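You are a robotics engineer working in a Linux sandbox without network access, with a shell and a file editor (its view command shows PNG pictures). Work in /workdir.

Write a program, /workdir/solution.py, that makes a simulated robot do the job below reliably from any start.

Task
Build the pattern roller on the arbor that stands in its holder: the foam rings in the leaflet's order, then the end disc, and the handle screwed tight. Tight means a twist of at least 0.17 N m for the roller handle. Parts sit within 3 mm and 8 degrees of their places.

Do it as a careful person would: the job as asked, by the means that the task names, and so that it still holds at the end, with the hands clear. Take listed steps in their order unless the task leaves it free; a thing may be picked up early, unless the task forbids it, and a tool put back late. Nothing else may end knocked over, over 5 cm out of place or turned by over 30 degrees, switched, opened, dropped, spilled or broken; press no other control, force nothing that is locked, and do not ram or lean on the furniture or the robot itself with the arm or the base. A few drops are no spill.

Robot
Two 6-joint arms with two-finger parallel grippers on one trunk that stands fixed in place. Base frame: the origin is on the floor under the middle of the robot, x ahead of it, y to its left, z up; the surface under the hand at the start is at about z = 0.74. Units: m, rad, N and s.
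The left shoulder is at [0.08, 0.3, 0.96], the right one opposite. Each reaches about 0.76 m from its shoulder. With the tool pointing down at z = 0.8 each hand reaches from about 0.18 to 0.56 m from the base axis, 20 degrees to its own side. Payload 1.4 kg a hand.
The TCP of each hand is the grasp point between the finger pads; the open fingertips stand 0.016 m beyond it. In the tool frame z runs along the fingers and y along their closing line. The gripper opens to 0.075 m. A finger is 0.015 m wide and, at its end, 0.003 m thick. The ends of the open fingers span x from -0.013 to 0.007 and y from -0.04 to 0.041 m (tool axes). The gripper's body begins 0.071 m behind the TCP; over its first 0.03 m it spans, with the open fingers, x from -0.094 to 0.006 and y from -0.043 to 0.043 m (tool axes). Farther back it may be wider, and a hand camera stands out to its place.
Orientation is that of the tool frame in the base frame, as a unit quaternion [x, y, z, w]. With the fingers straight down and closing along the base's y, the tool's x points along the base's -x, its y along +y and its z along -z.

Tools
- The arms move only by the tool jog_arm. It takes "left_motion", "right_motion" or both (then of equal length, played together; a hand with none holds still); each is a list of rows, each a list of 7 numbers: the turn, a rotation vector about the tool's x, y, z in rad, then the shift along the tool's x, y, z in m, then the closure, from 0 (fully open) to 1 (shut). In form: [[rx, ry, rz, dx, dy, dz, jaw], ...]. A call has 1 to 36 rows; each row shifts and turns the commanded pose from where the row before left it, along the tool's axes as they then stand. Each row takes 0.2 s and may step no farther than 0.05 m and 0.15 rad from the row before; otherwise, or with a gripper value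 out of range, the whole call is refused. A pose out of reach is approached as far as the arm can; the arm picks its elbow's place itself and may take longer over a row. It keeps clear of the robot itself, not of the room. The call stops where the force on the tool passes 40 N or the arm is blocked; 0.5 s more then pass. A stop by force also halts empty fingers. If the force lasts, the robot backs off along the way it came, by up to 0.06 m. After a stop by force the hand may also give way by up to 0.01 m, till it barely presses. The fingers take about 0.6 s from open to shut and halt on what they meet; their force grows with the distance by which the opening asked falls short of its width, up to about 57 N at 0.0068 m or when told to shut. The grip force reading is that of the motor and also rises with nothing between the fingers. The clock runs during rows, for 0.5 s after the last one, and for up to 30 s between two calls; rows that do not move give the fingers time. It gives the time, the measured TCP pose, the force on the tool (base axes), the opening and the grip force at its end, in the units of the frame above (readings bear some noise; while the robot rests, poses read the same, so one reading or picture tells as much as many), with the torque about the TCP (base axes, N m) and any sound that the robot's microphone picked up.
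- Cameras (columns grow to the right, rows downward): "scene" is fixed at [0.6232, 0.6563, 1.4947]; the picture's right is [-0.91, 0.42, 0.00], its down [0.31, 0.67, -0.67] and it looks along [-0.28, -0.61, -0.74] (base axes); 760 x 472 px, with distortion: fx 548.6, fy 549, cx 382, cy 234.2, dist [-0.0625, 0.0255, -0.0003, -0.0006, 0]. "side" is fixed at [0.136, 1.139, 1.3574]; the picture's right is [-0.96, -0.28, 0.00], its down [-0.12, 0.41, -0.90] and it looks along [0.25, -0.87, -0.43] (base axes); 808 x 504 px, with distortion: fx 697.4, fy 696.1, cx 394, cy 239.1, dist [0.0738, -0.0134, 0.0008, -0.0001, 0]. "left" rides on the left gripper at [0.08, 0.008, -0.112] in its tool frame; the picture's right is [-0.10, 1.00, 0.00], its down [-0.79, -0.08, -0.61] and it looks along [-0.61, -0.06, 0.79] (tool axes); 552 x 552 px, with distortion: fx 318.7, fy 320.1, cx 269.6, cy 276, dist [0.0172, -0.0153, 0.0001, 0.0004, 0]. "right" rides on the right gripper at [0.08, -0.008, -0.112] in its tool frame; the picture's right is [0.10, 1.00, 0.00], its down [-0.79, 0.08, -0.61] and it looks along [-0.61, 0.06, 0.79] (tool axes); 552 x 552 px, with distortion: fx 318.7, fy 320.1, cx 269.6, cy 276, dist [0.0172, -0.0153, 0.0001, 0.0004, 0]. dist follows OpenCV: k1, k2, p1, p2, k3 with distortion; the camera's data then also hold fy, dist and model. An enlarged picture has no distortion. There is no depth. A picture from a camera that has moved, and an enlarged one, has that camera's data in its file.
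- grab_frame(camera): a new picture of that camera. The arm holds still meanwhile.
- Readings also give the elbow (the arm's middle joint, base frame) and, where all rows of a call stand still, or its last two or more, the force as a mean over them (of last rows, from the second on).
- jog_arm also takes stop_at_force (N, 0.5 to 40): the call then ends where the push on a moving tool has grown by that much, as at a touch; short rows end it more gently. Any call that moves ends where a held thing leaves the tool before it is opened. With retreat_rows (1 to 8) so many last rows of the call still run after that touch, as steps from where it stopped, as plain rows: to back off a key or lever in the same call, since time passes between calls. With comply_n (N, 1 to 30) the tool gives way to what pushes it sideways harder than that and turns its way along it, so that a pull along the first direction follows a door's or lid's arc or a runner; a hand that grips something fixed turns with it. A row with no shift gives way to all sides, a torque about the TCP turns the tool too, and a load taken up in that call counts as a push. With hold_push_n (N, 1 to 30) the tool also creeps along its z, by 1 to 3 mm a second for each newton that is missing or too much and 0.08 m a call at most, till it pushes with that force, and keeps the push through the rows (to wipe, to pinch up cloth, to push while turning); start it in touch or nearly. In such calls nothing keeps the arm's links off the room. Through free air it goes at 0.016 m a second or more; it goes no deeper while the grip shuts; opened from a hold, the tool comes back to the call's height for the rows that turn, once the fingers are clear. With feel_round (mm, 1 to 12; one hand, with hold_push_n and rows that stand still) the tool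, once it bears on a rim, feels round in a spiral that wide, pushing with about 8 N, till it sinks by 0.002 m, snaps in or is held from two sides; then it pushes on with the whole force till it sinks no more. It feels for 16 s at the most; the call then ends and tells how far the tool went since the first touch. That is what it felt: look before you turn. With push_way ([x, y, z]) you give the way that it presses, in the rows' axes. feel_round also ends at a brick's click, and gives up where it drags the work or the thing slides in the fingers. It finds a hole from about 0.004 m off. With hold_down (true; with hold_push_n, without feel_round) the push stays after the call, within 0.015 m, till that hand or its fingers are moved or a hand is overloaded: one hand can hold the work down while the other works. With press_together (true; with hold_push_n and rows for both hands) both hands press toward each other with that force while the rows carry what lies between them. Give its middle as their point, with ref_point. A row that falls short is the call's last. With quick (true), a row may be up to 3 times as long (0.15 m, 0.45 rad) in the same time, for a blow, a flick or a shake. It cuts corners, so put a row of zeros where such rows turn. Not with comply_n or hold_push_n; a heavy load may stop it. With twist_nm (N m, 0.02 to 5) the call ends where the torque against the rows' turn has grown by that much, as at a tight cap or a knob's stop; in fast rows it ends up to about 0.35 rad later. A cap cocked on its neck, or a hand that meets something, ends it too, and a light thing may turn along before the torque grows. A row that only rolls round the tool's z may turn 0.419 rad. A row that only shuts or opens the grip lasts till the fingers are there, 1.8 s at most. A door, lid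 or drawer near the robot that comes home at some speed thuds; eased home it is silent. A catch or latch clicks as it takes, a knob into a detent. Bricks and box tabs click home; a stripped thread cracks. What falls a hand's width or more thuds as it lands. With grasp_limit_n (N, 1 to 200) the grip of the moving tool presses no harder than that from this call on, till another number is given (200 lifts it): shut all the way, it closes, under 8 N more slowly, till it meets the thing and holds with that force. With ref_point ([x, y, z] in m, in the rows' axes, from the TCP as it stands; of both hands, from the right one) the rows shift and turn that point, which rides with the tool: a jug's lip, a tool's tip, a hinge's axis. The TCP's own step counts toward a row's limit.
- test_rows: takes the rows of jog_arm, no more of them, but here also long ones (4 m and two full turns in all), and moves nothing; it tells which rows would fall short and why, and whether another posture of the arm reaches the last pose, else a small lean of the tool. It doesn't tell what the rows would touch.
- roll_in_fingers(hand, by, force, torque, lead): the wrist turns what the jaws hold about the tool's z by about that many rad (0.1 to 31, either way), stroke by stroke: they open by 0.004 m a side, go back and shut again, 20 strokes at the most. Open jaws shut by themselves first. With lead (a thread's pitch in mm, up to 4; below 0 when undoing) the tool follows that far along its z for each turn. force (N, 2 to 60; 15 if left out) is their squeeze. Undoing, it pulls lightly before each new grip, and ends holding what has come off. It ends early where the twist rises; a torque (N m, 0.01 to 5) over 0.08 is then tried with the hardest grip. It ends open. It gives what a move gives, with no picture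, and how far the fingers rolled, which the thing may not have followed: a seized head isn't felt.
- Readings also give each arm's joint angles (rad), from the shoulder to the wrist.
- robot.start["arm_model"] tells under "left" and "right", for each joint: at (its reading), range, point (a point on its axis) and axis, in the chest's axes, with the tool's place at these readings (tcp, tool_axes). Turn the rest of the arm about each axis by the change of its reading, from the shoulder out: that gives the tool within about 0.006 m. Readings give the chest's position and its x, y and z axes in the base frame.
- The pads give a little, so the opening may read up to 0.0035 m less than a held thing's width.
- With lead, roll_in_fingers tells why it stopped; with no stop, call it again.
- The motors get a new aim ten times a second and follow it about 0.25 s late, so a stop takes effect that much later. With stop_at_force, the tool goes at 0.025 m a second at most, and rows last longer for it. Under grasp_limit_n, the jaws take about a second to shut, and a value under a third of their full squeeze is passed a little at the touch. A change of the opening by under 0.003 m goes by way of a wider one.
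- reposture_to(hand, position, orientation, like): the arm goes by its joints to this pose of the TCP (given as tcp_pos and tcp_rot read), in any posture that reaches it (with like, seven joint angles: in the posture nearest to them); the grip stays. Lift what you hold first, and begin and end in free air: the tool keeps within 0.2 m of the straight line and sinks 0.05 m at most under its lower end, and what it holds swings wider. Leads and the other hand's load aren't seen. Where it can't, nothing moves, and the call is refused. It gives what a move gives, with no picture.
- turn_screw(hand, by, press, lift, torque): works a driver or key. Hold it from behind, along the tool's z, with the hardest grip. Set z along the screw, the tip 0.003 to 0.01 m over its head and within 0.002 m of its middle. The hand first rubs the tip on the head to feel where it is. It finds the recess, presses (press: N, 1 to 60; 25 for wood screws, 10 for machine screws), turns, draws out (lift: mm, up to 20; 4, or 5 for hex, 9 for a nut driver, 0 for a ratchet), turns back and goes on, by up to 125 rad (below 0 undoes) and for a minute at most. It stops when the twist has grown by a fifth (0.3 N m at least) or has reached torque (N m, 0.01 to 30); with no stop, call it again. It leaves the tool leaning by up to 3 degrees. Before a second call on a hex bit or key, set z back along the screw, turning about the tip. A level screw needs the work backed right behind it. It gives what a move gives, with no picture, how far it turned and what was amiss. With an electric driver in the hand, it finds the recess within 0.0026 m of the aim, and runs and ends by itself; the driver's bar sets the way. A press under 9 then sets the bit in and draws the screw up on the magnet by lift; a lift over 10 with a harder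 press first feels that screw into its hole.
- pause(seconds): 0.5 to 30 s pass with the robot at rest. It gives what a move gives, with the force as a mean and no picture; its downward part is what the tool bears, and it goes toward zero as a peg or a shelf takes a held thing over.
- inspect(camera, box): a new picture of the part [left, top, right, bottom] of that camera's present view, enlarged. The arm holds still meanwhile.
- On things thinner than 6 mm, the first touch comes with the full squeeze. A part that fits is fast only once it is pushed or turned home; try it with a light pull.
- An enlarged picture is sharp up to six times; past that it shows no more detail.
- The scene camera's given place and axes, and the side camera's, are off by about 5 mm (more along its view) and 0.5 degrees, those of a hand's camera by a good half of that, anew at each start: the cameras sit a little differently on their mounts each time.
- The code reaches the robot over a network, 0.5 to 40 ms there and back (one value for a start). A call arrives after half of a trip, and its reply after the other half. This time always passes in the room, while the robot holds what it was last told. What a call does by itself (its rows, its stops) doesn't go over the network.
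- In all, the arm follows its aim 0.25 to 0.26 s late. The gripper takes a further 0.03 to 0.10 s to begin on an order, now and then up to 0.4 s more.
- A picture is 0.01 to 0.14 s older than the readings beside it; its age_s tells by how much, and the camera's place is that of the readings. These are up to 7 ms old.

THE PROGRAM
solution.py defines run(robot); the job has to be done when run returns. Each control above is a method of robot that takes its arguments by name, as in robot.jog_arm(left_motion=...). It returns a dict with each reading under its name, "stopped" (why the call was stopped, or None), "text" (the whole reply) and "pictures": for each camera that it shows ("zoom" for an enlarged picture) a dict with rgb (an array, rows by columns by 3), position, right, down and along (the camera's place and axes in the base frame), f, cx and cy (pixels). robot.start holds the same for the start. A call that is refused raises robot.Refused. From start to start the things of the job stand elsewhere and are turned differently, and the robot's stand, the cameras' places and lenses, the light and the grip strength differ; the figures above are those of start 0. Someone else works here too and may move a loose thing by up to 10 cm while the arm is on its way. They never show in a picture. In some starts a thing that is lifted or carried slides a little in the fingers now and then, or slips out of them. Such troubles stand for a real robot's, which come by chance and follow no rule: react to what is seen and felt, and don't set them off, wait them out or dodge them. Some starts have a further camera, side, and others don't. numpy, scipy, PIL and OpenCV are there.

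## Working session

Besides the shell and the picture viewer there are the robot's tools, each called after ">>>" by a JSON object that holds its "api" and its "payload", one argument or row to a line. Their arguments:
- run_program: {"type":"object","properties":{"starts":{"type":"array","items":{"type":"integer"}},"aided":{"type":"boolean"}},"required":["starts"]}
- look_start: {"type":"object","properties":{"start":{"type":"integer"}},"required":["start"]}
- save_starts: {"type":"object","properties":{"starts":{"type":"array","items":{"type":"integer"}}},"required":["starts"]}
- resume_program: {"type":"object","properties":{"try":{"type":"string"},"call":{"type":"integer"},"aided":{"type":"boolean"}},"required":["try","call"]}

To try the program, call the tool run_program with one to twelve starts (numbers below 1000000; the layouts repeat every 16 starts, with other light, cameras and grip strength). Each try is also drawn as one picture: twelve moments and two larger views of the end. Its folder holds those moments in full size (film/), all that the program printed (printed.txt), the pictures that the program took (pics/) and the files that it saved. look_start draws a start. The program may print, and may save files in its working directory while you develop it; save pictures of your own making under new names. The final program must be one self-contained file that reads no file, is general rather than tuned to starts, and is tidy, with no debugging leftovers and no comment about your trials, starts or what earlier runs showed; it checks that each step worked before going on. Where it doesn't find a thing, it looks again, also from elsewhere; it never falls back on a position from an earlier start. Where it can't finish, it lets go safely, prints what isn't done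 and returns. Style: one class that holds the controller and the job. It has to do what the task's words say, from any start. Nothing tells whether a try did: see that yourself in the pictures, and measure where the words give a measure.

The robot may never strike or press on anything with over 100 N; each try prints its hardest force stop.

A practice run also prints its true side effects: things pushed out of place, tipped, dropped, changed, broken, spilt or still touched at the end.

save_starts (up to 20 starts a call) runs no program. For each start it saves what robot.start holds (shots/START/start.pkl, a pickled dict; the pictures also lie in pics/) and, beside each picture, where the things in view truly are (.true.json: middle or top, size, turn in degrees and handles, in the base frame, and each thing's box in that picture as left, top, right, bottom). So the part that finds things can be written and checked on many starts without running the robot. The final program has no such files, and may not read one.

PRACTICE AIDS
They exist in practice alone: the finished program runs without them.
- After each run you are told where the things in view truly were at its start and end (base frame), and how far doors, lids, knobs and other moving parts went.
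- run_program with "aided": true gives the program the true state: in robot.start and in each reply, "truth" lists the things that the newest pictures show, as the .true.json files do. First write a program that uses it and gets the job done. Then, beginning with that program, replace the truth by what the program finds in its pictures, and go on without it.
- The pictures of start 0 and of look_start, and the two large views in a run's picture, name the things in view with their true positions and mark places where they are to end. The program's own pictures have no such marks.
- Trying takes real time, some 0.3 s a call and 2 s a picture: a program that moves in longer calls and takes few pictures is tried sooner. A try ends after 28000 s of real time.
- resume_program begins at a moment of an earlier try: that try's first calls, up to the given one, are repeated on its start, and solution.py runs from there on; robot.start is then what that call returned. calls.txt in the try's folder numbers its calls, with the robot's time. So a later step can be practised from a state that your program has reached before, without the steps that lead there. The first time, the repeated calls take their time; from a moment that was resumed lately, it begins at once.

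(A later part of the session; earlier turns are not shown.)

```bash
cd /workdir && ls && wc -l src/*.py && cat src/a_head.py src/f_job.py
```

```text
__pycache__
build.py
cal1.py
cal2.py
cal3.py
col1.py
core.py
dev.py
draw.py
geo1.py
kin.py
lg
mont.py
ol
pics
pnp0.py
pv.py
rp.py
runs
shots
solution.py
src
src_v1
src_v2
src_v3
src_v4
start0
sub.py
summ.py
t1.py
t2.py
t_bare.py
t_ca.py
t_d.py
t_drag.py
t_enter.py
t_false.py
t_fing.py
t_first.py
t_fs.py
t_geo.py
t_lag.py
t_lag2.py
t_leaf.py
t_leaf0.py
t_mock.py
t_moves.py
t_plan.py
t_scene.py
t_slide.py
t_tw.py
tmp
vis.py
x1.py
x2.py
x3.py
x4.py
x5.py
x6.py
xlib.py
  217 src/a_head.py
  170 src/b_est.py
  346 src/c_see.py
  287 src/d_move.py
  107 src/e_survey.py
  187 src/f_job.py
  199 src/g_mount.py
   86 src/h_run.py
 1599 total
"""Builds the pattern roller: seven foam rings, the end disc and the handle, screwed tight.

One Kalman filter holds the errors of the arms and cameras and the pose of every part. It is fed by
fitting the parts' edges to pictures. Poses are 4 x 4 matrices; a small change of a pose is six
numbers, the turn and then the shift. A part's frame lies in the middle of its underside.
"""
import contextlib
import functools
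import itertools
from types import SimpleNamespace as Record

import cv2
import numpy as np
from numpy.linalg import inv, norm, solve
from scipy.spatial import ConvexHull
from scipy.spatial.transform import Rotation

HANDS = ("left", "right")
JOINTS = [0, 1, 3, 4, 5, 6]
UP = np.array([0.0, 0.0, 1.0])
TABLE = 0.74

RINGS = ["diamond", "diamond", "dotted", "dotted", "ribbed", "ribbed", "striped"]
HUES = {"dotted": (189, 24, 0.35), "ribbed": (46, 13, 0.58), "diamond": (335, 23, 0.35), "striped": (269, 33, 0.27)}
RING_HEIGHT, DISC_HEIGHT, HANDLE_HEIGHT = 0.016, 0.010, 0.060
FLANGE, SHAFT_TOP, STUD_TOP = 0.071, 0.182, 0.208
PITCH = 0.00125
POSTS = {"ring": [(0.024, RING_HEIGHT)], "disc": [(0.02, DISC_HEIGHT)], "handle": [(0.014, HANDLE_HEIGHT)],
         "holder": [(0.05, 0.007), (0.026, FLANGE)], "arbor": [(0.01, SHAFT_TOP), (0.005, STUD_TOP)]}
ARBOR_PLAY = np.array([0.006, 0.006, 0.015, 0.0003, 0.0003, 0.0002])
CLUTTER_HEIGHT = 0.06

LEAFLET = np.array([[0.0, 0.1525, -0.01], [0.21, 0.1525, 0.01]])
LEAFLET_LEAN = np.pi / 3
PANELS = np.array([[0.101 * (step % 4 - 1.5), 0.2305 - 0.0885 * (step // 4), 0] for step in range(1, 8)])
PANEL_INK = np.array([[-0.007, 0, 0], [0.007, 0, 0], [0.04, 0.036, 0]])
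PANEL_PAPER = np.array([[-0.024, 0, 0], [0.024, 0, 0], [0.038, 0.016, 0], [-0.022, 0.03, 0]])

PLATFORM = np.array([[0.04, 0.0, 0.822], [0.135, 0.438, 0.038]])
MAST = (-0.048, 0.0, 0.04, 2.0)
DRAG = np.array([[0.007, 0.029, 0.015, 0.023, 0.015, 0.015], [-0.007, -0.033, -0.024, -0.022, -0.015, -0.015]])
SCATTER = np.array([0.0015, 0.002, 0.005, 0.003, 0.0015, 0.003])
ASTRAY = np.array([0.011, 0.02, 0.028, 0.022, 0.016, 0.018])
SLACK = np.array([0.002, 0.0015, 0.0015, 0.0025, 0.003, 0.0035])
SLACK_TRAVEL = np.array([0.02, 0.3, 0.3, 0.3, 0.03, 0.03])
STRETCH = np.array([-9, -9, 0.42, -9, -9, -9])
PAD = np.array([-0.001, 0, 0.0105])
FINGER_BALLS = np.array([[x, r, z, r + 0.001] for z, back, r in (
    (0.014, -0.007, 0.002), (0.004, -0.016, 0.003), (-0.008, -0.027, 0.004), (-0.022, -0.04, 0.006),
    (-0.04, -0.056, 0.01), (-0.058, -0.08, 0.014)) for x in np.linspace(back + r, 0.006 - r, 4)])

TILTS = (-38, -32, -24, -12, 0, 10, 15, 20, 25, 30, 34, 38, 41, 44, 47, 50, 53, 57)
GRIP_HEIGHT = {"disc": 0.01, "handle": 0.026}
OPENING = {"disc": 0.06, "handle": 0.048}
HOVER = 0.06
PALM_DEPTH = 0.075
DETOUR = 1.5
CREEP = np.array([0.006, 0.02, 0.006, 0.0007, 0.0001, 0.0007])
GENTLE, FIRM = 20, 42
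TIGHT = 0.24
EASE = 0.07

CELL = 0.004
GRID = np.stack(np.meshgrid(np.arange(0.05, 0.9, CELL), np.arange(-0.9, 0.9, CELL), [TABLE], indexing="ij"), -1)[:, :, 0]


def turn(vector):
    return Rotation.from_rotvec(vector).as_matrix()


def frame(position=(0, 0, 0), rotation=np.eye(3)):
    position = np.asarray(position, float)
    pose = np.zeros(np.broadcast_shapes(position.shape[:-1], rotation.shape[:-2]) + (4, 4))
    pose[..., :3, :3], pose[..., :3, 3], pose[..., 3, 3] = rotation, position, 1
    return pose


def upright(position, yaw):
    return frame(position, turn(np.multiply.outer(yaw, UP)))


def nudge(pose, change):
    return frame(pose[..., :3, 3] + change[..., 3:], turn(change[..., :3]) @ pose[..., :3, :3])


def shifted(pose, shift):
    return frame(pose[..., :3, 3] + shift, pose[..., :3, :3])


def lifted(tool, height):
    """A tool pose moved straight up, or back along its fingers if they are tilted inward."""
    return shifted(tool, height * np.where(tool[..., 2, :1] > 0, -tool[..., :3, 2], UP))


def difference(pose, base):
    """The change that nudges base into pose."""
    rotation = pose[..., :3, :3] @ np.swapaxes(base[..., :3, :3], -1, -2)
    return np.concatenate([Rotation.from_matrix(rotation).as_rotvec(), pose[..., :3, 3] - base[..., :3, 3]], -1)


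def carry(pose, points):
    return points @ np.swapaxes(pose[..., :3, :3], -1, -2) + pose[..., None, :3, 3]


def unit(vectors):
    return vectors / np.maximum(norm(vectors, axis=-1, keepdims=True), 1e-12)


def wrap(angle, period=2 * np.pi):
    return (angle + period / 2) % period - period / 2


def yaw_of(pose):
    return np.arctan2(pose[..., 1, 0], pose[..., 0, 0])


def attitude(heading, tilt):
    """The tool's axes with the closing line level and the fingers tilted from straight down toward the heading."""
    return turn(np.multiply.outer(heading, UP)) @ turn(np.multiply.outer(np.pi - tilt, [0, 1, 0]))


def sweep(swings):
    """All pairs of these swings (in degrees) and the tilts, in rad."""
    return (np.radians(grid).ravel() for grid in np.meshgrid(swings, TILTS, indexing="ij"))


def worst(costs, before, after):
    """The highest cost from so many rows before each row to so many after it."""
    return np.max([np.roll(costs, by, 0) for by in range(-after, before + 1)], 0)


def closure(width):
    return float(np.clip(1 - width / 0.075, 0, 1))


def corners_of(box):
    """A box is its middle and its half sizes."""
    return box[0] + box[1] * np.array(list(itertools.product((-1, 1), repeat=3)))


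def distance_to(box, points):
    return norm(np.maximum(abs(points - box[0]) - box[1], 0), axis=-1)


def lathe(sides, *profile, phase=0.0):
    """Corners of regular polygons round z, one for each (half width, height) of the profile."""
    angles = (np.arange(sides) + 0.5) * 2 * np.pi / sides + phase
    grow = 1 / np.cos(np.pi / sides) if sides < 12 else 1.001
    return np.array([[r * grow * np.cos(a), r * grow * np.sin(a), z] for r, z in profile for a in angles])


def edge_samples(start, end, face_a, face_b):
    """Rows of point, direction and the normals of the two faces, about one for each millimetre."""
    count = max(1, round(norm(end - start) / 0.001))
    return [np.r_[start + (end - start) * (i + 0.5) / count, unit(end - start), face_a, face_b] for i in range(count)]


def shape(solids, hole=None, core=(), keep=None):
    """A model made of convex solids. core: points that show its colour; keep: picks the edges to use."""
    planes, balls, rows = [], [], []
    for corners in solids:
        hull = ConvexHull(corners)
        planes.append(np.unique(hull.equations.round(7), axis=0))
        balls.append(np.r_[corners.mean(0), norm(corners - corners.mean(0), axis=1).max()])
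        for a, k in np.ndindex(hull.neighbors.shape):
            b = hull.neighbors[a, k]
            if a < b and hull.equations[a, :3] @ hull.equations[b, :3] < 0.9999:
                ends = corners[np.delete(hull.simplices[a], k)]
                rows += edge_samples(*ends, hull.equations[a, :3], hull.equations[b, :3])
    for rim, face in hole or ():
        for start, end in zip(rim, np.roll(rim, 1, 0)):
            rows += edge_samples(start, end, face, face / 2)
    rows = np.array(rows)
    return Record(planes=planes, balls=np.array(balls), edges=rows[keep(rows)] if keep else rows,
                  core=np.array(core, float).reshape(-1, 3))


def ring_shape(pattern=()):
    """Of a ring, the edges that run round it or round its hole are used."""
    def keep(rows):
        return (norm(rows[:, :2], axis=1) < 0.015) | (abs(np.cross(unit(rows[:, :3] * [1, 1, 0]), rows[:, 3:6])[:, 2]) > 0.9)

    return shape([lathe(48, (0.0225, 0), (0.0225, RING_HEIGHT)), *pattern],
                 [(lathe(4, (0.00735, RING_HEIGHT)), UP), (lathe(4, (0.00735, 0)), -UP)], lathe(16, (0.018, 0.011)), keep)


def part_shapes():
    rib = corners_of([[0.023, 0, RING_HEIGHT / 2], [0.001, 0.0015, 0.007]])
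    return {
        **dict.fromkeys(("dotted", "diamond"), ring_shape()),
        "ribbed": ring_shape(rib @ turn(angle * UP) for angle in np.radians(range(0, 360, 15))),
        "striped": ring_shape(lathe(48, (0.024, z), (0.024, z + 0.003)) for z in (0.0015, 0.0065, 0.0115)),
        "disc": shape([lathe(48, (0.02, 0), (0.02, DISC_HEIGHT))],
                      [(lathe(36, (0.0045, DISC_HEIGHT)), UP), (lathe(36, (0.0045, 0)), -UP)],
                      lathe(16, (0.015, 0.006))),
        "handle": shape([lathe(6, (0.01, 0), (0.012, 0.002), (0.012, 0.058), (0.01, HANDLE_HEIGHT))],
                        [(lathe(36, (0.004, 0)), -UP)], lathe(6, (0.007, 0.008), (0.007, 0.03), (0.007, 0.052))),
        "holder": shape([lathe(4, (0.04, 0), (0.04, 0.006)), lathe(6, (0.0222, 0.006), (0.0222, 0.048)),
                         lathe(6, (0.012, 0.048), (0.012, 0.066)), lathe(48, (0.02, 0.066), (0.02, FLANGE))],
                        core=np.r_[lathe(4, (0.026, 0.006)), lathe(12, (0.035, 0.006))]),
        "arbor": shape([lathe(4, (0.007, FLANGE), (0.007, SHAFT_TOP - 0.003), (0.004, SHAFT_TOP)),
                        lathe(24, (0.00395, SHAFT_TOP), (0.00395, STUD_TOP - 0.0015), (0.003, STUD_TOP))]),
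        "leaflet": shape([corners_of(LEAFLET)]),
        "platform": shape([corners_of(PLATFORM)]),
    }


@functools.cache
def finger_shape(width):
    """Both fingers at this opening, in the tool's frame. The outline of their tips serves as edges."""
    cuts = [np.array([[x, width / 2 + y, z] for x in (back, 0.0056) for y in (inner, outer)])
            for z, back, inner, outer in ((0.0159, -0.0057, 0.0004, 0.0033), (-0.013, -0.031, 0.001, 0.0085),
                                          (-0.068, -0.08, 0.003, 0.032))]
    return shape([np.r_[cuts[i], cuts[i + 1]] * [1, side, 1] for i in (0, 1) for side in (-1, 1)],
                 keep=lambda rows: (rows[:, 2] > -0.012) & ((rows[:, 0] < 0.0055) | (abs(rows[:, 1]) > width / 2 + 0.0012)))



    # ----- picking up -----

    def grasp_poses(self, name, headings, tilts, short=0.0):
        """Tool poses that hold a part between the fingertips, by this much short of its axis."""
        rotations, point = attitude(headings, tilts), carry(self.pose(name), GRIP_HEIGHT.get(name, 0.011) * UP)[0]
        return frame(point - rotations @ PAD - short * unit(rotations[..., 2] * [1, 1, 0]), rotations)

    def costs(self, hand, poses, width, skip):
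        """Joint readings for the poses, and how awkward each is once the other arm is out of the way."""
        q, reached = self.joints_for(hand, poses)
        cost = np.full(len(q), np.inf)
        if reached.any():
            gap, unknown = self.clearance(hand, q[reached], width, (*skip, *HANDS))
            cost[reached] = (np.interp(gap, [-0.004, 0.003, 0.012, 0.025], [25, 3, 0.8, 0], left=np.inf)
                             + 3 * np.clip(1 - unknown / 0.015, 0, 2) + 2 * self.strain(hand, q[reached]))
        return q, cost

    def main_hand(self):
        return min(HANDS, key=lambda hand: norm(self.pose("holder")[:3, 3] - self.arms[hand].points[0]))

    def plan_pick(self, name, short=0.0):
        """The best hand, heading and tilt to take a part with: straight onto the arbor, or to a better place first.

        A part that lies on its side is taken along its axis; the hand's tilt changes by a right angle as it is set upright.
        """
        swings, tilts = sweep(range(-100, 101, 5))
        part, arbor, plans = self.pose(name), self.pose("arbor"), []
        lying, axis = part[2, 2] < 0.7, np.arctan2(part[1, 2], part[0, 2])
        for hand in sorted(HANDS, key=lambda hand: hand != self.main_hand()):
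            headings = self.bearing(hand, part[:3, 3]) + swings
            if lying:
                headings = headings - wrap(headings - axis, np.pi)
            elif name == "handle":
                headings = headings - wrap(headings - yaw_of(part) - np.pi / 2, np.pi / 3)
            grasps = self.grasp_poses(name, headings, tilts, short)
            held_tilts = tilts + lying * np.pi / 2 * np.cos(headings - axis)
            taking = np.maximum(*(self.costs(hand, lifted(grasps, lift), OPENING.get(name, 0.068), (name, "table"))[1]
                                  for lift in (0, HOVER))) + 0.15 * swings ** 2 + 2 * (tilts - 0.45) ** 2 + 200 * short
            ends, end_tilts = self.bearing(hand, arbor[:3, 3]) + swings, tilts + lying * np.pi / 2
            over = frame(arbor[:3, 3] + (STUD_TOP + 0.025 + GRIP_HEIGHT.get(name, 0.011)) * UP, attitude(ends, end_tilts))
            giving = self.costs(hand, over @ frame(-PAD), 0.05, self.stack + ["arbor"])[1].reshape(-1, len(TILTS))
            room = 6 if name == "handle" else 2
            giving = worst(giving, room, room).ravel() + 0.3 * swings ** 2 + 10 * np.maximum(tilts - 0.5, 0) ** 2
            if not plans:
                detour = np.nan_to_num(giving.min(), posinf=0) + DETOUR * (1 + self.things[name].moves)
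            fitting = abs(held_tilts[:, None] - end_tilts) < 0.01
            if name in self.rings:
                fitting &= abs(wrap(ends - yaw_of(arbor) - headings[:, None] + yaw_of(part), np.pi / 2)) < 0.045
            fitting &= not (plans if name == "handle" else lying)
            setting = np.where(abs(held_tilts) > 1, np.inf, detour + 10 * lying * held_tilts ** 2)
            for direct, total in ((True, taking + np.where(fitting, giving, np.inf).min(1)), (False, taking + setting)):
                i = total.argmin()
                plans.append(Record(cost=total[i], name=name, hand=hand, grasp=(headings[i], tilts[i], short), direct=direct))
        if not short and min(plan.cost for plan in plans) > 8:
            plans.append(self.plan_pick(name, POSTS.get(name, POSTS["ring"])[0][0] / 2))
        return min(plans, key=lambda plan: plan.cost)

    def close_up(self, camera, name):
        return self.look(camera, carry(self.pose(name), self.things[name].shape.core), 0.02)

    def watch(self, camera, name):
        """Updates a part's pose from a close view, and tells whether it was seen."""
        return self.observe(self.close_up(camera, name), name)

    def holds(self, hand):
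        """Whether the fingers stand as far apart as the part in them is wide."""
        arm = self.arms[hand]
        return arm.width > 1.5 * POSTS.get(arm.held, POSTS["ring"])[0][0]

    def check_hold(self, hand, view):
        """Finds the held part in the view, also where it has slid in the fingers."""
        name = self.arms[hand].held
        self.loosen(name, CREEP)
        if not (self.holds(hand) and self.observe(view, name, (5 * CREEP, 12 * CREEP, 24 * CREEP))):
            raise RuntimeError(f"the {name} is not seen in the {hand} hand")

    def pick(self, plan):
        """Takes a part from the table. False if it is not where it was, or something has come in the way."""
        name, hand, arm = plan.name, plan.hand, self.arms[plan.hand]

        def grasp(lift):
            return lifted(self.grasp_poses(name, *plan.grasp), lift)

        self.park(HANDS[hand == "left"])
        planned = self.pose(name)
        self.go(hand, self.joints_for(hand, grasp(HOVER))[0], OPENING.get(name, 0.068))
        self.scan(self.look(hand))
        if name in self.missing() or (abs(difference(self.pose(name), planned)) > [0.5, 0.5, 0.15, 0.02, 0.02, 0.02]).any():
            return False
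        if self.costs(hand, grasp(0)[None], None, (name, "table"))[1][0] > plan.cost + 5:
            return False
        self.straight(hand, grasp(0.02))
        if self.watch(hand, name) is False:
            self.assume(name, None, None)
            self.rise(hand, HOVER)
            return False
        self.things[name].touched = True
        self.settle(hand, grasp(0), (0.05, 0.0022, 0.0016))
        self.grip(hand, 0, 2, grasp_limit_n=GENTLE if name in self.rings else FIRM)
        self.loosen(name, [0.02, 0.02, 0.06, 0.002, 0.002, 0.001])
        self.hand_over(name, hand)
        self.things[name].pose[1, 3] = 0
        arm.held = name
        self.rise(hand, HOVER)
        self.check_hold(hand, self.close_up(hand, name))
        self.withdraw(hand)
        return True

    def let_go(self, hand, parent):
        arm = self.arms[hand]
        self.hand_over(arm.held, parent)
        self.grip(hand, OPENING.get(arm.held, 0.068))
        arm.held = None

    def set_down(self, hand):
        """Puts the held part on a free spot that the arm nearest to the arbor reaches well."""
        arm, name = self.arms[hand], self.arms[hand].held
        heights = carry(inv(self.pose(name)), self.body(hand, arm.q))[:, 2] - arm.body[:, 4]
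        drop = max(0, 0.008 - heights[arm.body[:, 0] == 5].min())
        spots, room = GRID[::6, ::6].reshape(-1, 3), self.room[::6, ::6].ravel()
        for x, y, radius, top in self.posts(()):
            room = np.minimum(room, np.hypot(spots[:, 0] - x, spots[:, 1] - y) - radius - 0.3 * max(top - TABLE - 0.02, 0))
        cost = 8 * np.maximum(1 - room / 0.09, 0) ** 2 + 100 * (room < 0.04)
        cost += 100 * (norm(spots - self.pose("holder")[:3, 3], axis=1) > 0.26)
        for user in (hand, self.main_hand()):
            cost += 30 * (norm((spots - self.arms[user].points[0])[:, :2], axis=1) - 0.4) ** 2
        best = np.repeat(np.argsort(cost)[:25], 24)
        poses = upright(spots[best] + drop * UP, np.arange(len(best)) * np.pi / 12) @ self.relative(hand, name)
        q, above = self.costs(hand, shifted(poses, HOVER * UP), None, ("table",))
        cost = cost[best] + above + self.costs(hand, poses, OPENING.get(name, 0.068), ("table",))[1] + 0.3 * q[:, 5] ** 2
        if cost.min() > 100:
            raise RuntimeError(f"there is no room to set the {name} down")
        self.go(hand, q[cost.argmin()])
        self.scan(self.look(hand))
        self.straight(hand, shifted(poses[cost.argmin()], 0.012 * UP), 0.012)
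        self.straight(hand, shifted(self.tool(hand), (TABLE + drop - 0.002 - self.pose(name)[2, 3]) * UP), 0.004, False)
        self.let_go(hand, None)
        pose = self.pose(name)
        self.assume(name, None, upright([*pose[:2, 3], TABLE], yaw_of(pose)), [0.001, 0.001, 0.08, 0.004, 0.004, 0.0003])
        self.things[name].moves += 1
        self.rise(hand, HOVER + 0.02)
        if not self.watch(hand, name):
            self.assume(name, None, None)

    def find_bore(self):
        """Looks at one end of the lying handle to learn which end has the bore. False if it is not seen lying."""
        pose = self.pose("handle")
        swings = {hand: wrap(np.arctan2(pose[1, 2], pose[0, 2]) - self.bearing(hand, pose[:3, 3]), np.pi) for hand in HANDS}
        hand = min(HANDS, key=lambda hand: abs(swings[hand]) + 3 * norm(pose[:3, 3] - self.arms[hand].points[0]))
        self.park(HANDS[hand == "left"])
        self.vantage(hand, pose[:3, 3], 0.22, swings[hand], 0.75)
        self.scan(self.look(hand))
        if "handle" in self.missing() or self.pose("handle")[2, 2] > 0.7:
            return False
        view = self.close_up(hand, "handle")
        if not self.observe(view, "handle", [[0.1, 0.1, 0.2, 0.008, 0.008, 0.002]]):
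            self.assume("handle", None, None)
            return False
        pose = inv(self.eye(hand)) @ self.pose("handle")
        top = pose[:3, 2] @ pose[:3, 3] < 0
        pixels = self.project(view, carry(pose, lathe(12, (0.002, top * HANDLE_HEIGHT), (0.0075, top * HANDLE_HEIGHT))))
        middle, rim = cv2.remap(view.rgb, pixels.reshape(2, 12, 2).astype(np.float32), None, cv2.INTER_LINEAR).mean((1, 2))
        if top == (middle < 0.75 * rim):
            self.assume("handle", None, self.pose("handle") @ frame(HANDLE_HEIGHT * UP, turn([np.pi, 0, 0])),
                        [0.01, 0.01, 0.03, 0.003, 0.003, 0.001])
        return True

    def fetch(self, kind):
        """Gets a part of this kind into a hand so that it can go onto the arbor, and tells which hand."""
        for _ in range(8):
            names = [name for name in self.loose() if self.things[name].kind == kind]
            lost = [name for name in names if name in self.missing()]
            if (lost == names or any(self.things[name].touched for name in lost)) and not self.hunt(lost[:1]):
                raise RuntimeError(f"the {lost[0]} was not found")
            if kind == "handle" and self.pose(kind)[2, 2] < 0.7 and not self.find_bore():
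                continue
            plan = min((self.plan_pick(name) for name in names if name in self.known()), key=lambda plan: plan.cost)
            if np.isinf(plan.cost):
                self.assume(plan.name, None, None)
                raise RuntimeError(f"the {plan.name} is out of reach")
            if self.pick(plan):
                if plan.direct:
                    return plan.hand
                self.set_down(plan.hand)
        raise RuntimeError(f"no {kind} part could be taken")
```

```bash
cd /workdir && cat src/g_mount.py src/h_run.py build.py
```

```text
    # ----- putting on -----

    def over_arbor(self, hand, height, yaw):
        """The tool's pose that holds the part on the arbor's axis."""
        return self.pose("arbor") @ upright(np.multiply.outer(height, UP), yaw) @ self.relative(hand, self.arms[hand].held)

    def height(self, name):
        return self.relative(name, "arbor")[2, 3]

    def seat(self):
        """The height on the arbor at which the next ring or the disc comes to rest."""
        return FLANGE + RING_HEIGHT * len(self.stack)

    def jostled(self, doubt=1):
        """The arbor has play in its holder; after a touch it may stand a little differently."""
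        self.assume("arbor", "holder", np.eye(4), doubt * ARBOR_PLAY)

    def add_to_stack(self, name, height):
        self.assume(name, "arbor", upright(height * UP, yaw_of(self.relative(name, "arbor"))),
                    [0.004, 0.004, 0.03, 0.0003, 0.0003, 0.001 if name == "handle" else 0.0003])
        self.stack.append(name)
        self.jostled()

    def bring(self, hand):
        """Carries the held part over the arbor and tells the yaw at which it will go on."""
        name = self.arms[hand].held
        yaws = np.arange(0, 2 * np.pi, np.pi / 2 if name in self.rings else np.pi / 36)
        q, cost = self.costs(hand, self.over_arbor(hand, STUD_TOP + 0.022, yaws), None, self.stack + ["arbor"])
        cost = worst(cost + 0.3 * q[:, 5] ** 2, 12 if name == "handle" else 0, 0)
        if np.isinf(cost.min()):
            raise RuntimeError(f"the {name} can't reach the arbor as it is held")
        self.go(hand, q[cost.argmin()])
        self.sight(hand, 0.06)
        return yaws[cost.argmin()]

    def sight(self, hand, lowest=SHAFT_TOP - 0.025):
        """Sees the held part together with the arbor down to this height, from all sides."""
        name = self.arms[hand].held
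        points = np.r_[carry(self.pose(name), self.things[name].shape.core),
                       carry(self.pose("arbor"), np.outer([lowest, STUD_TOP], UP))]
        view = self.look(hand, points, 0.012)
        self.check_hold(hand, view)
        seen = [self.observe(view, other) for other in self.stack[-2:] + ["arbor"]]
        for camera in self.fixed_cameras:
            view = self.look(camera, points, 0.02)
            seen += [all([self.observe(view, other) for other in (*self.stack[-1:], name, "arbor")][-2:])]
        if not any(seen):
            raise RuntimeError("the arbor is not seen under the hand")

    def line_up(self, hand, mouth, yaw, play, aside):
        """Brings the held part just over a step of the arbor, till the pictures show it true within the play."""
        def hover():
            q = self.joints_for(hand, shifted(self.over_arbor(hand, mouth - 0.001, yaw), aside), self.arms[hand].q)[0]
            return self.tool(hand, self.dipped(hand, q, -0.005))

        for _ in range(6):
            self.settle(hand, hover(), play)
            self.sight(hand)
            if norm(self.misfit(hand, hover(), play)[0]) < 1.2:
                return

    def enter(self, hand, mouth, yaw, play, depth):
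        """Sinks the held part over a step of the arbor. If it rests on the step, it is lifted and tried again."""
        arm = self.arms[hand]
        for attempt in range(10):
            self.line_up(hand, mouth, yaw, play, turn(2.4 * attempt * UP)[0] * play[1] * (attempt > 1))
            self.travel(hand, [self.dipped(hand, arm.q, self.height(arm.held) - mouth + depth)], step=0.004, free=False)
            self.check_hold(hand, self.close_up(hand, arm.held))
            if self.height(arm.held) < mouth - 0.6 * depth:
                return
            self.travel(hand, [self.dipped(hand, arm.q, self.height(arm.held) - mouth - 0.005)], free=False)
            self.jostled()
            self.sight(hand)
        raise RuntimeError(f"the {arm.held} does not go onto the arbor")

    def mount(self, hand):
        """Threads the held ring or disc onto the arbor, guides it down as far as the palm allows and lets it go."""
        name, yaw = self.arms[hand].held, self.bring(hand)
        if name == "disc":
            self.enter(hand, STUD_TOP, yaw, (0.04, 0.0006, 0.0025), 0.008)
        else:
            self.settle(hand, self.over_arbor(hand, STUD_TOP + 0.008, yaw), (0.04, 0.002, 0.005))
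            self.enter(hand, SHAFT_TOP, yaw, (0.025, 0.0011, 0.0025), 0.02)
        release = max(self.seat() + 0.002, STUD_TOP - PALM_DEPTH)
        if self.height(name) > release + 0.003:
            self.straight(hand, self.over_arbor(hand, release, yaw), 0.008, False)
        self.let_go(hand, "arbor")
        self.add_to_stack(name, self.seat())
        self.rise(hand, STUD_TOP + 0.02 - release)
        if not any(self.watch(camera, name) for camera in [hand] + self.fixed_cameras):
            self.assume(self.stack.pop(), None, None)
            raise RuntimeError(f"the {name} is not seen on its seat")

    # ----- screwing -----

    def start_thread(self, hand):
        """Sets the held handle on the stud and gives it a first turn under a light push."""
        yaw = self.bring(hand)
        self.enter(hand, STUD_TOP, yaw, (0.025, 0.0006, 0.0025), 0.011)
        poses = self.over_arbor(hand, self.height("handle") - 0.003, yaw - np.linspace(0, np.pi / 3, 13)[1:])
        self.travel(hand, self.joints_for(hand, poses, self.arms[hand].q)[0], free=False)
        self.let_go(hand, "arbor")
        self.add_to_stack("handle", self.height("handle"))

    def plan_strokes(self, hand):
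        """The tilt, and the first and last heading, of the widest strokes that are easy on the arm."""
        swings, tilts = sweep(range(-180, 180, 5))
        headings = self.bearing(hand, self.pose("handle")[:3, 3]) + swings
        cost = self.costs(hand, self.grasp_poses("handle", headings, tilts), OPENING["handle"], self.stack + ["arbor"])[1]
        cost = (cost + 0.1 * swings ** 2 + 5 * (tilts - 0.6) ** 2).reshape(-1, len(TILTS))
        wide, narrow = worst(cost, 26, 0), worst(cost, 14, 0)
        best, steps = (wide.argmin(), 26) if wide.min() < narrow.min() + 1.5 else (narrow.argmin(), 14)
        if np.isinf(narrow.min()):
            raise RuntimeError("the arm has no room to turn the handle")
        return tilts[best], headings[best], headings[best] - np.radians(5 * steps)

    def heading(self, hand):
        return yaw_of(self.tool(hand)[:, 1:]) - np.pi / 2

    def swing(self, hand, heading, tilt, push=0.0):
        """Takes the hand round the handle to a heading; while it turns the handle, it bears down a little."""
        start = np.array([self.heading(hand), np.arccos(-self.tool(hand)[2, 2])])
        change = wrap([heading, tilt] - start)
        steps = start + np.outer(np.linspace(0, 1, int(norm(change) / 0.1) + 2)[1:], change)
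        poses = shifted(self.grasp_poses("handle", *steps.T), -push * UP)
        self.travel(hand, self.joints_for(hand, poses, self.arms[hand].q)[0], free=not push)

    def gauge(self, hand):
        """Sees how the handle stands, and tells the gap between it and the end disc."""
        view = self.look(hand, carry(self.pose("handle"), np.outer([-0.02, 0.05], UP)), 0.015)
        for doubt in (1, 4):
            self.jostled(doubt)
            self.loosen("handle", doubt * np.array([0.005, 0.005, 0.06, 0.0001, 0.0001, 0.0003]))
            if self.observe(view, "disc"):
                self.observe(view, self.stack[-3])
            if self.observe(view, "handle"):
                return self.relative("handle", "disc")[2, 3] - DISC_HEIGHT
        raise RuntimeError("the handle is not seen on the stud")

    def take_handle(self, hand, heading, tilt, force):
        """Grips the handle across the flats nearest to this heading, and tells the gap under it."""
        def squared():
            return heading - wrap(heading - yaw_of(self.pose("handle")) - np.pi / 2, np.pi / 3)

        heading = squared()
        self.swing(hand, heading, tilt)
        gap = self.gauge(hand)
        self.settle(hand, self.grasp_poses("handle", squared(), tilt), (0.05, 0.002, 0.004))
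        self.grip(hand, 0, 2, grasp_limit_n=force)
        if not 0.018 < self.arms[hand].width < 0.03:
            raise RuntimeError("the fingers did not close on the handle")
        return gap

    def twist(self, hand, heading, tilt, push=0.0015):
        """Turns the gripped handle to a heading and gives the torque that it takes."""
        start, handle = self.heading(hand), self.things["handle"]
        self.swing(hand, heading, tilt, push)
        turned = wrap(self.heading(hand) - start)
        handle.pose = handle.pose @ upright(turned / (2 * np.pi) * PITCH * UP, turned)
        return self.reply[hand + "_ft_torque"][2]

    def screw(self):
        """Turns the handle down stroke by stroke, in short steps near the end, until it is tight on the end disc."""
        hand = self.main_hand()
        tilt, first, last = self.plan_strokes(hand)
        if not self.at_arbor(hand):
            grasp = self.grasp_poses("handle", (first + last) / 2, tilt)
            self.park(HANDS[hand == "left"])
            self.go(hand, self.joints_for(hand, grasp @ frame(-HOVER * UP))[0], OPENING["handle"])
            self.gauge(hand)
            self.straight(hand, self.grasp_poses("handle", (first + last) / 2, tilt))
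        torques, gap = [0.03] * 3, np.inf
        for _ in range(70):
            goal = TIGHT + np.clip(np.median(torques), 0, 0.15)
            rising = torques[-1] > goal - 0.1
            gap = self.take_handle(hand, first - np.pi / 6, tilt, FIRM if rising or gap < 0.0015 else GENTLE)
            heading = last + wrap(self.heading(hand) - last)
            while heading > last + 0.03 and min(torques[-2:]) < goal:
                step = np.clip(goal - max(torques[-3:]), 0.05, 0.25) if rising or gap < 0.0008 else np.pi
                heading = max(last, heading - step)
                torques.append(self.twist(hand, heading, tilt))
            if min(torques[-2:]) >= goal:
                break
            self.grip(hand, OPENING["handle"])
        else:
            raise RuntimeError("the handle does not get tight")
        self.twist(hand, self.heading(hand) + EASE, tilt)
        self.grip(hand, OPENING["handle"])
        if self.gauge(hand) > 0.0015:
            self.unscrew(hand, tilt, first, last)
            raise RuntimeError("the handle binds before it reaches the end disc")

    def unscrew(self, hand, tilt, first, last):
        """Turns the handle back by most of a turn, so that a crossed thread can take anew."""
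        for _ in range(3):
            self.take_handle(hand, last + np.pi / 6, tilt, FIRM)
            self.twist(hand, first, tilt, 0.0003)
            self.grip(hand, OPENING["handle"])

    # ----- the whole job -----

    def at_arbor(self, hand):
        return "arbor" in self.known() and norm(self.relative(hand, "arbor")[:2, 3]) < 0.035

    def withdraw(self, hand):
        """Takes the hand off the arbor or up from the table."""
        if not self.arms[hand].held:
            self.grip(hand, 0.06)
        if self.at_arbor(hand) and "handle" in self.stack:
            tilt, first, last = self.plan_strokes(hand)
            self.swing(hand, (first + last) / 2, tilt)
            self.straight(hand, self.tool(hand) @ frame(-HOVER * UP))
        else:
            missing = TABLE + (STUD_TOP + 0.035 if self.at_arbor(hand) else HOVER) - self.tool(hand)[2, 3]
            if missing > 0.005:
                self.rise(hand, missing)

    def free_hands(self):
        """Ends with both hands empty and in free air."""
        for hand, arm in self.arms.items():
            if arm.held:
                self.grip(hand, 0, 6)
                if self.holds(hand):
                    self.attempt(lambda: self.check_hold(hand, self.look(hand)))
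                else:
                    self.assume(arm.held, None, None)
                    arm.held = None
            self.withdraw(hand)
            if arm.held:
                self.set_down(hand)

    def check_arbor(self):
        """A part that got lost may have fallen onto the arbor. If it has slid to its seat, it counts as put on."""
        hand, arbor = self.main_hand(), self.pose("arbor")
        poses = [arbor @ upright(height * UP, yaw)
                 for height in np.arange(self.seat(), STUD_TOP + 0.005, 0.008) for yaw in np.radians([0, 30, 60])]
        for swing in (0, 0.6, -0.6):
            lost = [name for name in self.missing()
                    if self.things[name].touched and self.things[name].kind in self.order[len(self.stack):][:1]]
            if not lost:
                return
            self.park(HANDS[hand == "left"])
            self.vantage(hand, arbor[:3, 3] + 0.14 * UP, 0.25, swing, 0.6)
            view = self.look(hand, carry(arbor, np.outer([FLANGE, STUD_TOP + 0.03], UP)))
            self.observe(view, "holder")
            if not self.match(view, lost[0], poses, [0.15, 0.15, 0.15, 0.002, 0.002, 0.004]):
                self.scan(self.look(hand))
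            elif lost[0] != "handle" and abs(self.height(lost[0]) - self.seat()) < 0.004:
                self.add_to_stack(lost[0], self.seat())

    def build(self):
        if not self.order:
            self.survey()
        while len(self.stack) < len(self.order) - 1:
            self.mount(self.fetch(self.order[len(self.stack)]))
        if "handle" not in self.stack:
            self.start_thread(self.fetch("handle"))
        self.screw()

    def attempt(self, *steps):
        """Runs the steps and tells whether all of them worked."""
        try:
            for step in steps:
                step()
        except (RuntimeError, self.robot.Refused) as trouble:
            print(f"Trouble: {trouble}")
            return False
        return True

    def run(self):
        self.read(self.robot.start)
        done, setbacks = self.attempt(self.build), []
        while not done and "arbor" in self.known() and setbacks.count(len(self.stack)) < 4:
            setbacks.append(len(self.stack))
            done = self.attempt(self.free_hands, self.jostled, self.check_arbor, self.build)
        self.attempt(self.free_hands, *(functools.partial(self.park, hand) for hand in HANDS))
        if done:
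            print("The roller is built and its handle is tight.")
        else:
            print("Not done: " + ", ".join([f"putting on the {name}" for name in self.parts if name not in self.stack]
                                           + ["tightening the handle"]))


def run(robot):
    RollerBuilder(robot).run()
import glob,sys
src=''.join(open(f).read() for f in sorted(glob.glob('/workdir/src/*.py')))
open('/workdir/core.py','w').write(src)
if len(sys.argv)>1:
    if sys.argv[1]=='final': open('/workdir/solution.py','w').write(src)
    else: open('/workdir/solution.py','w').write(src+'\n\n'+open('/workdir/dev.py').read()+'\n\n'+(open(sys.argv[1]).read() if sys.argv[1]!='dev' else ''))
```

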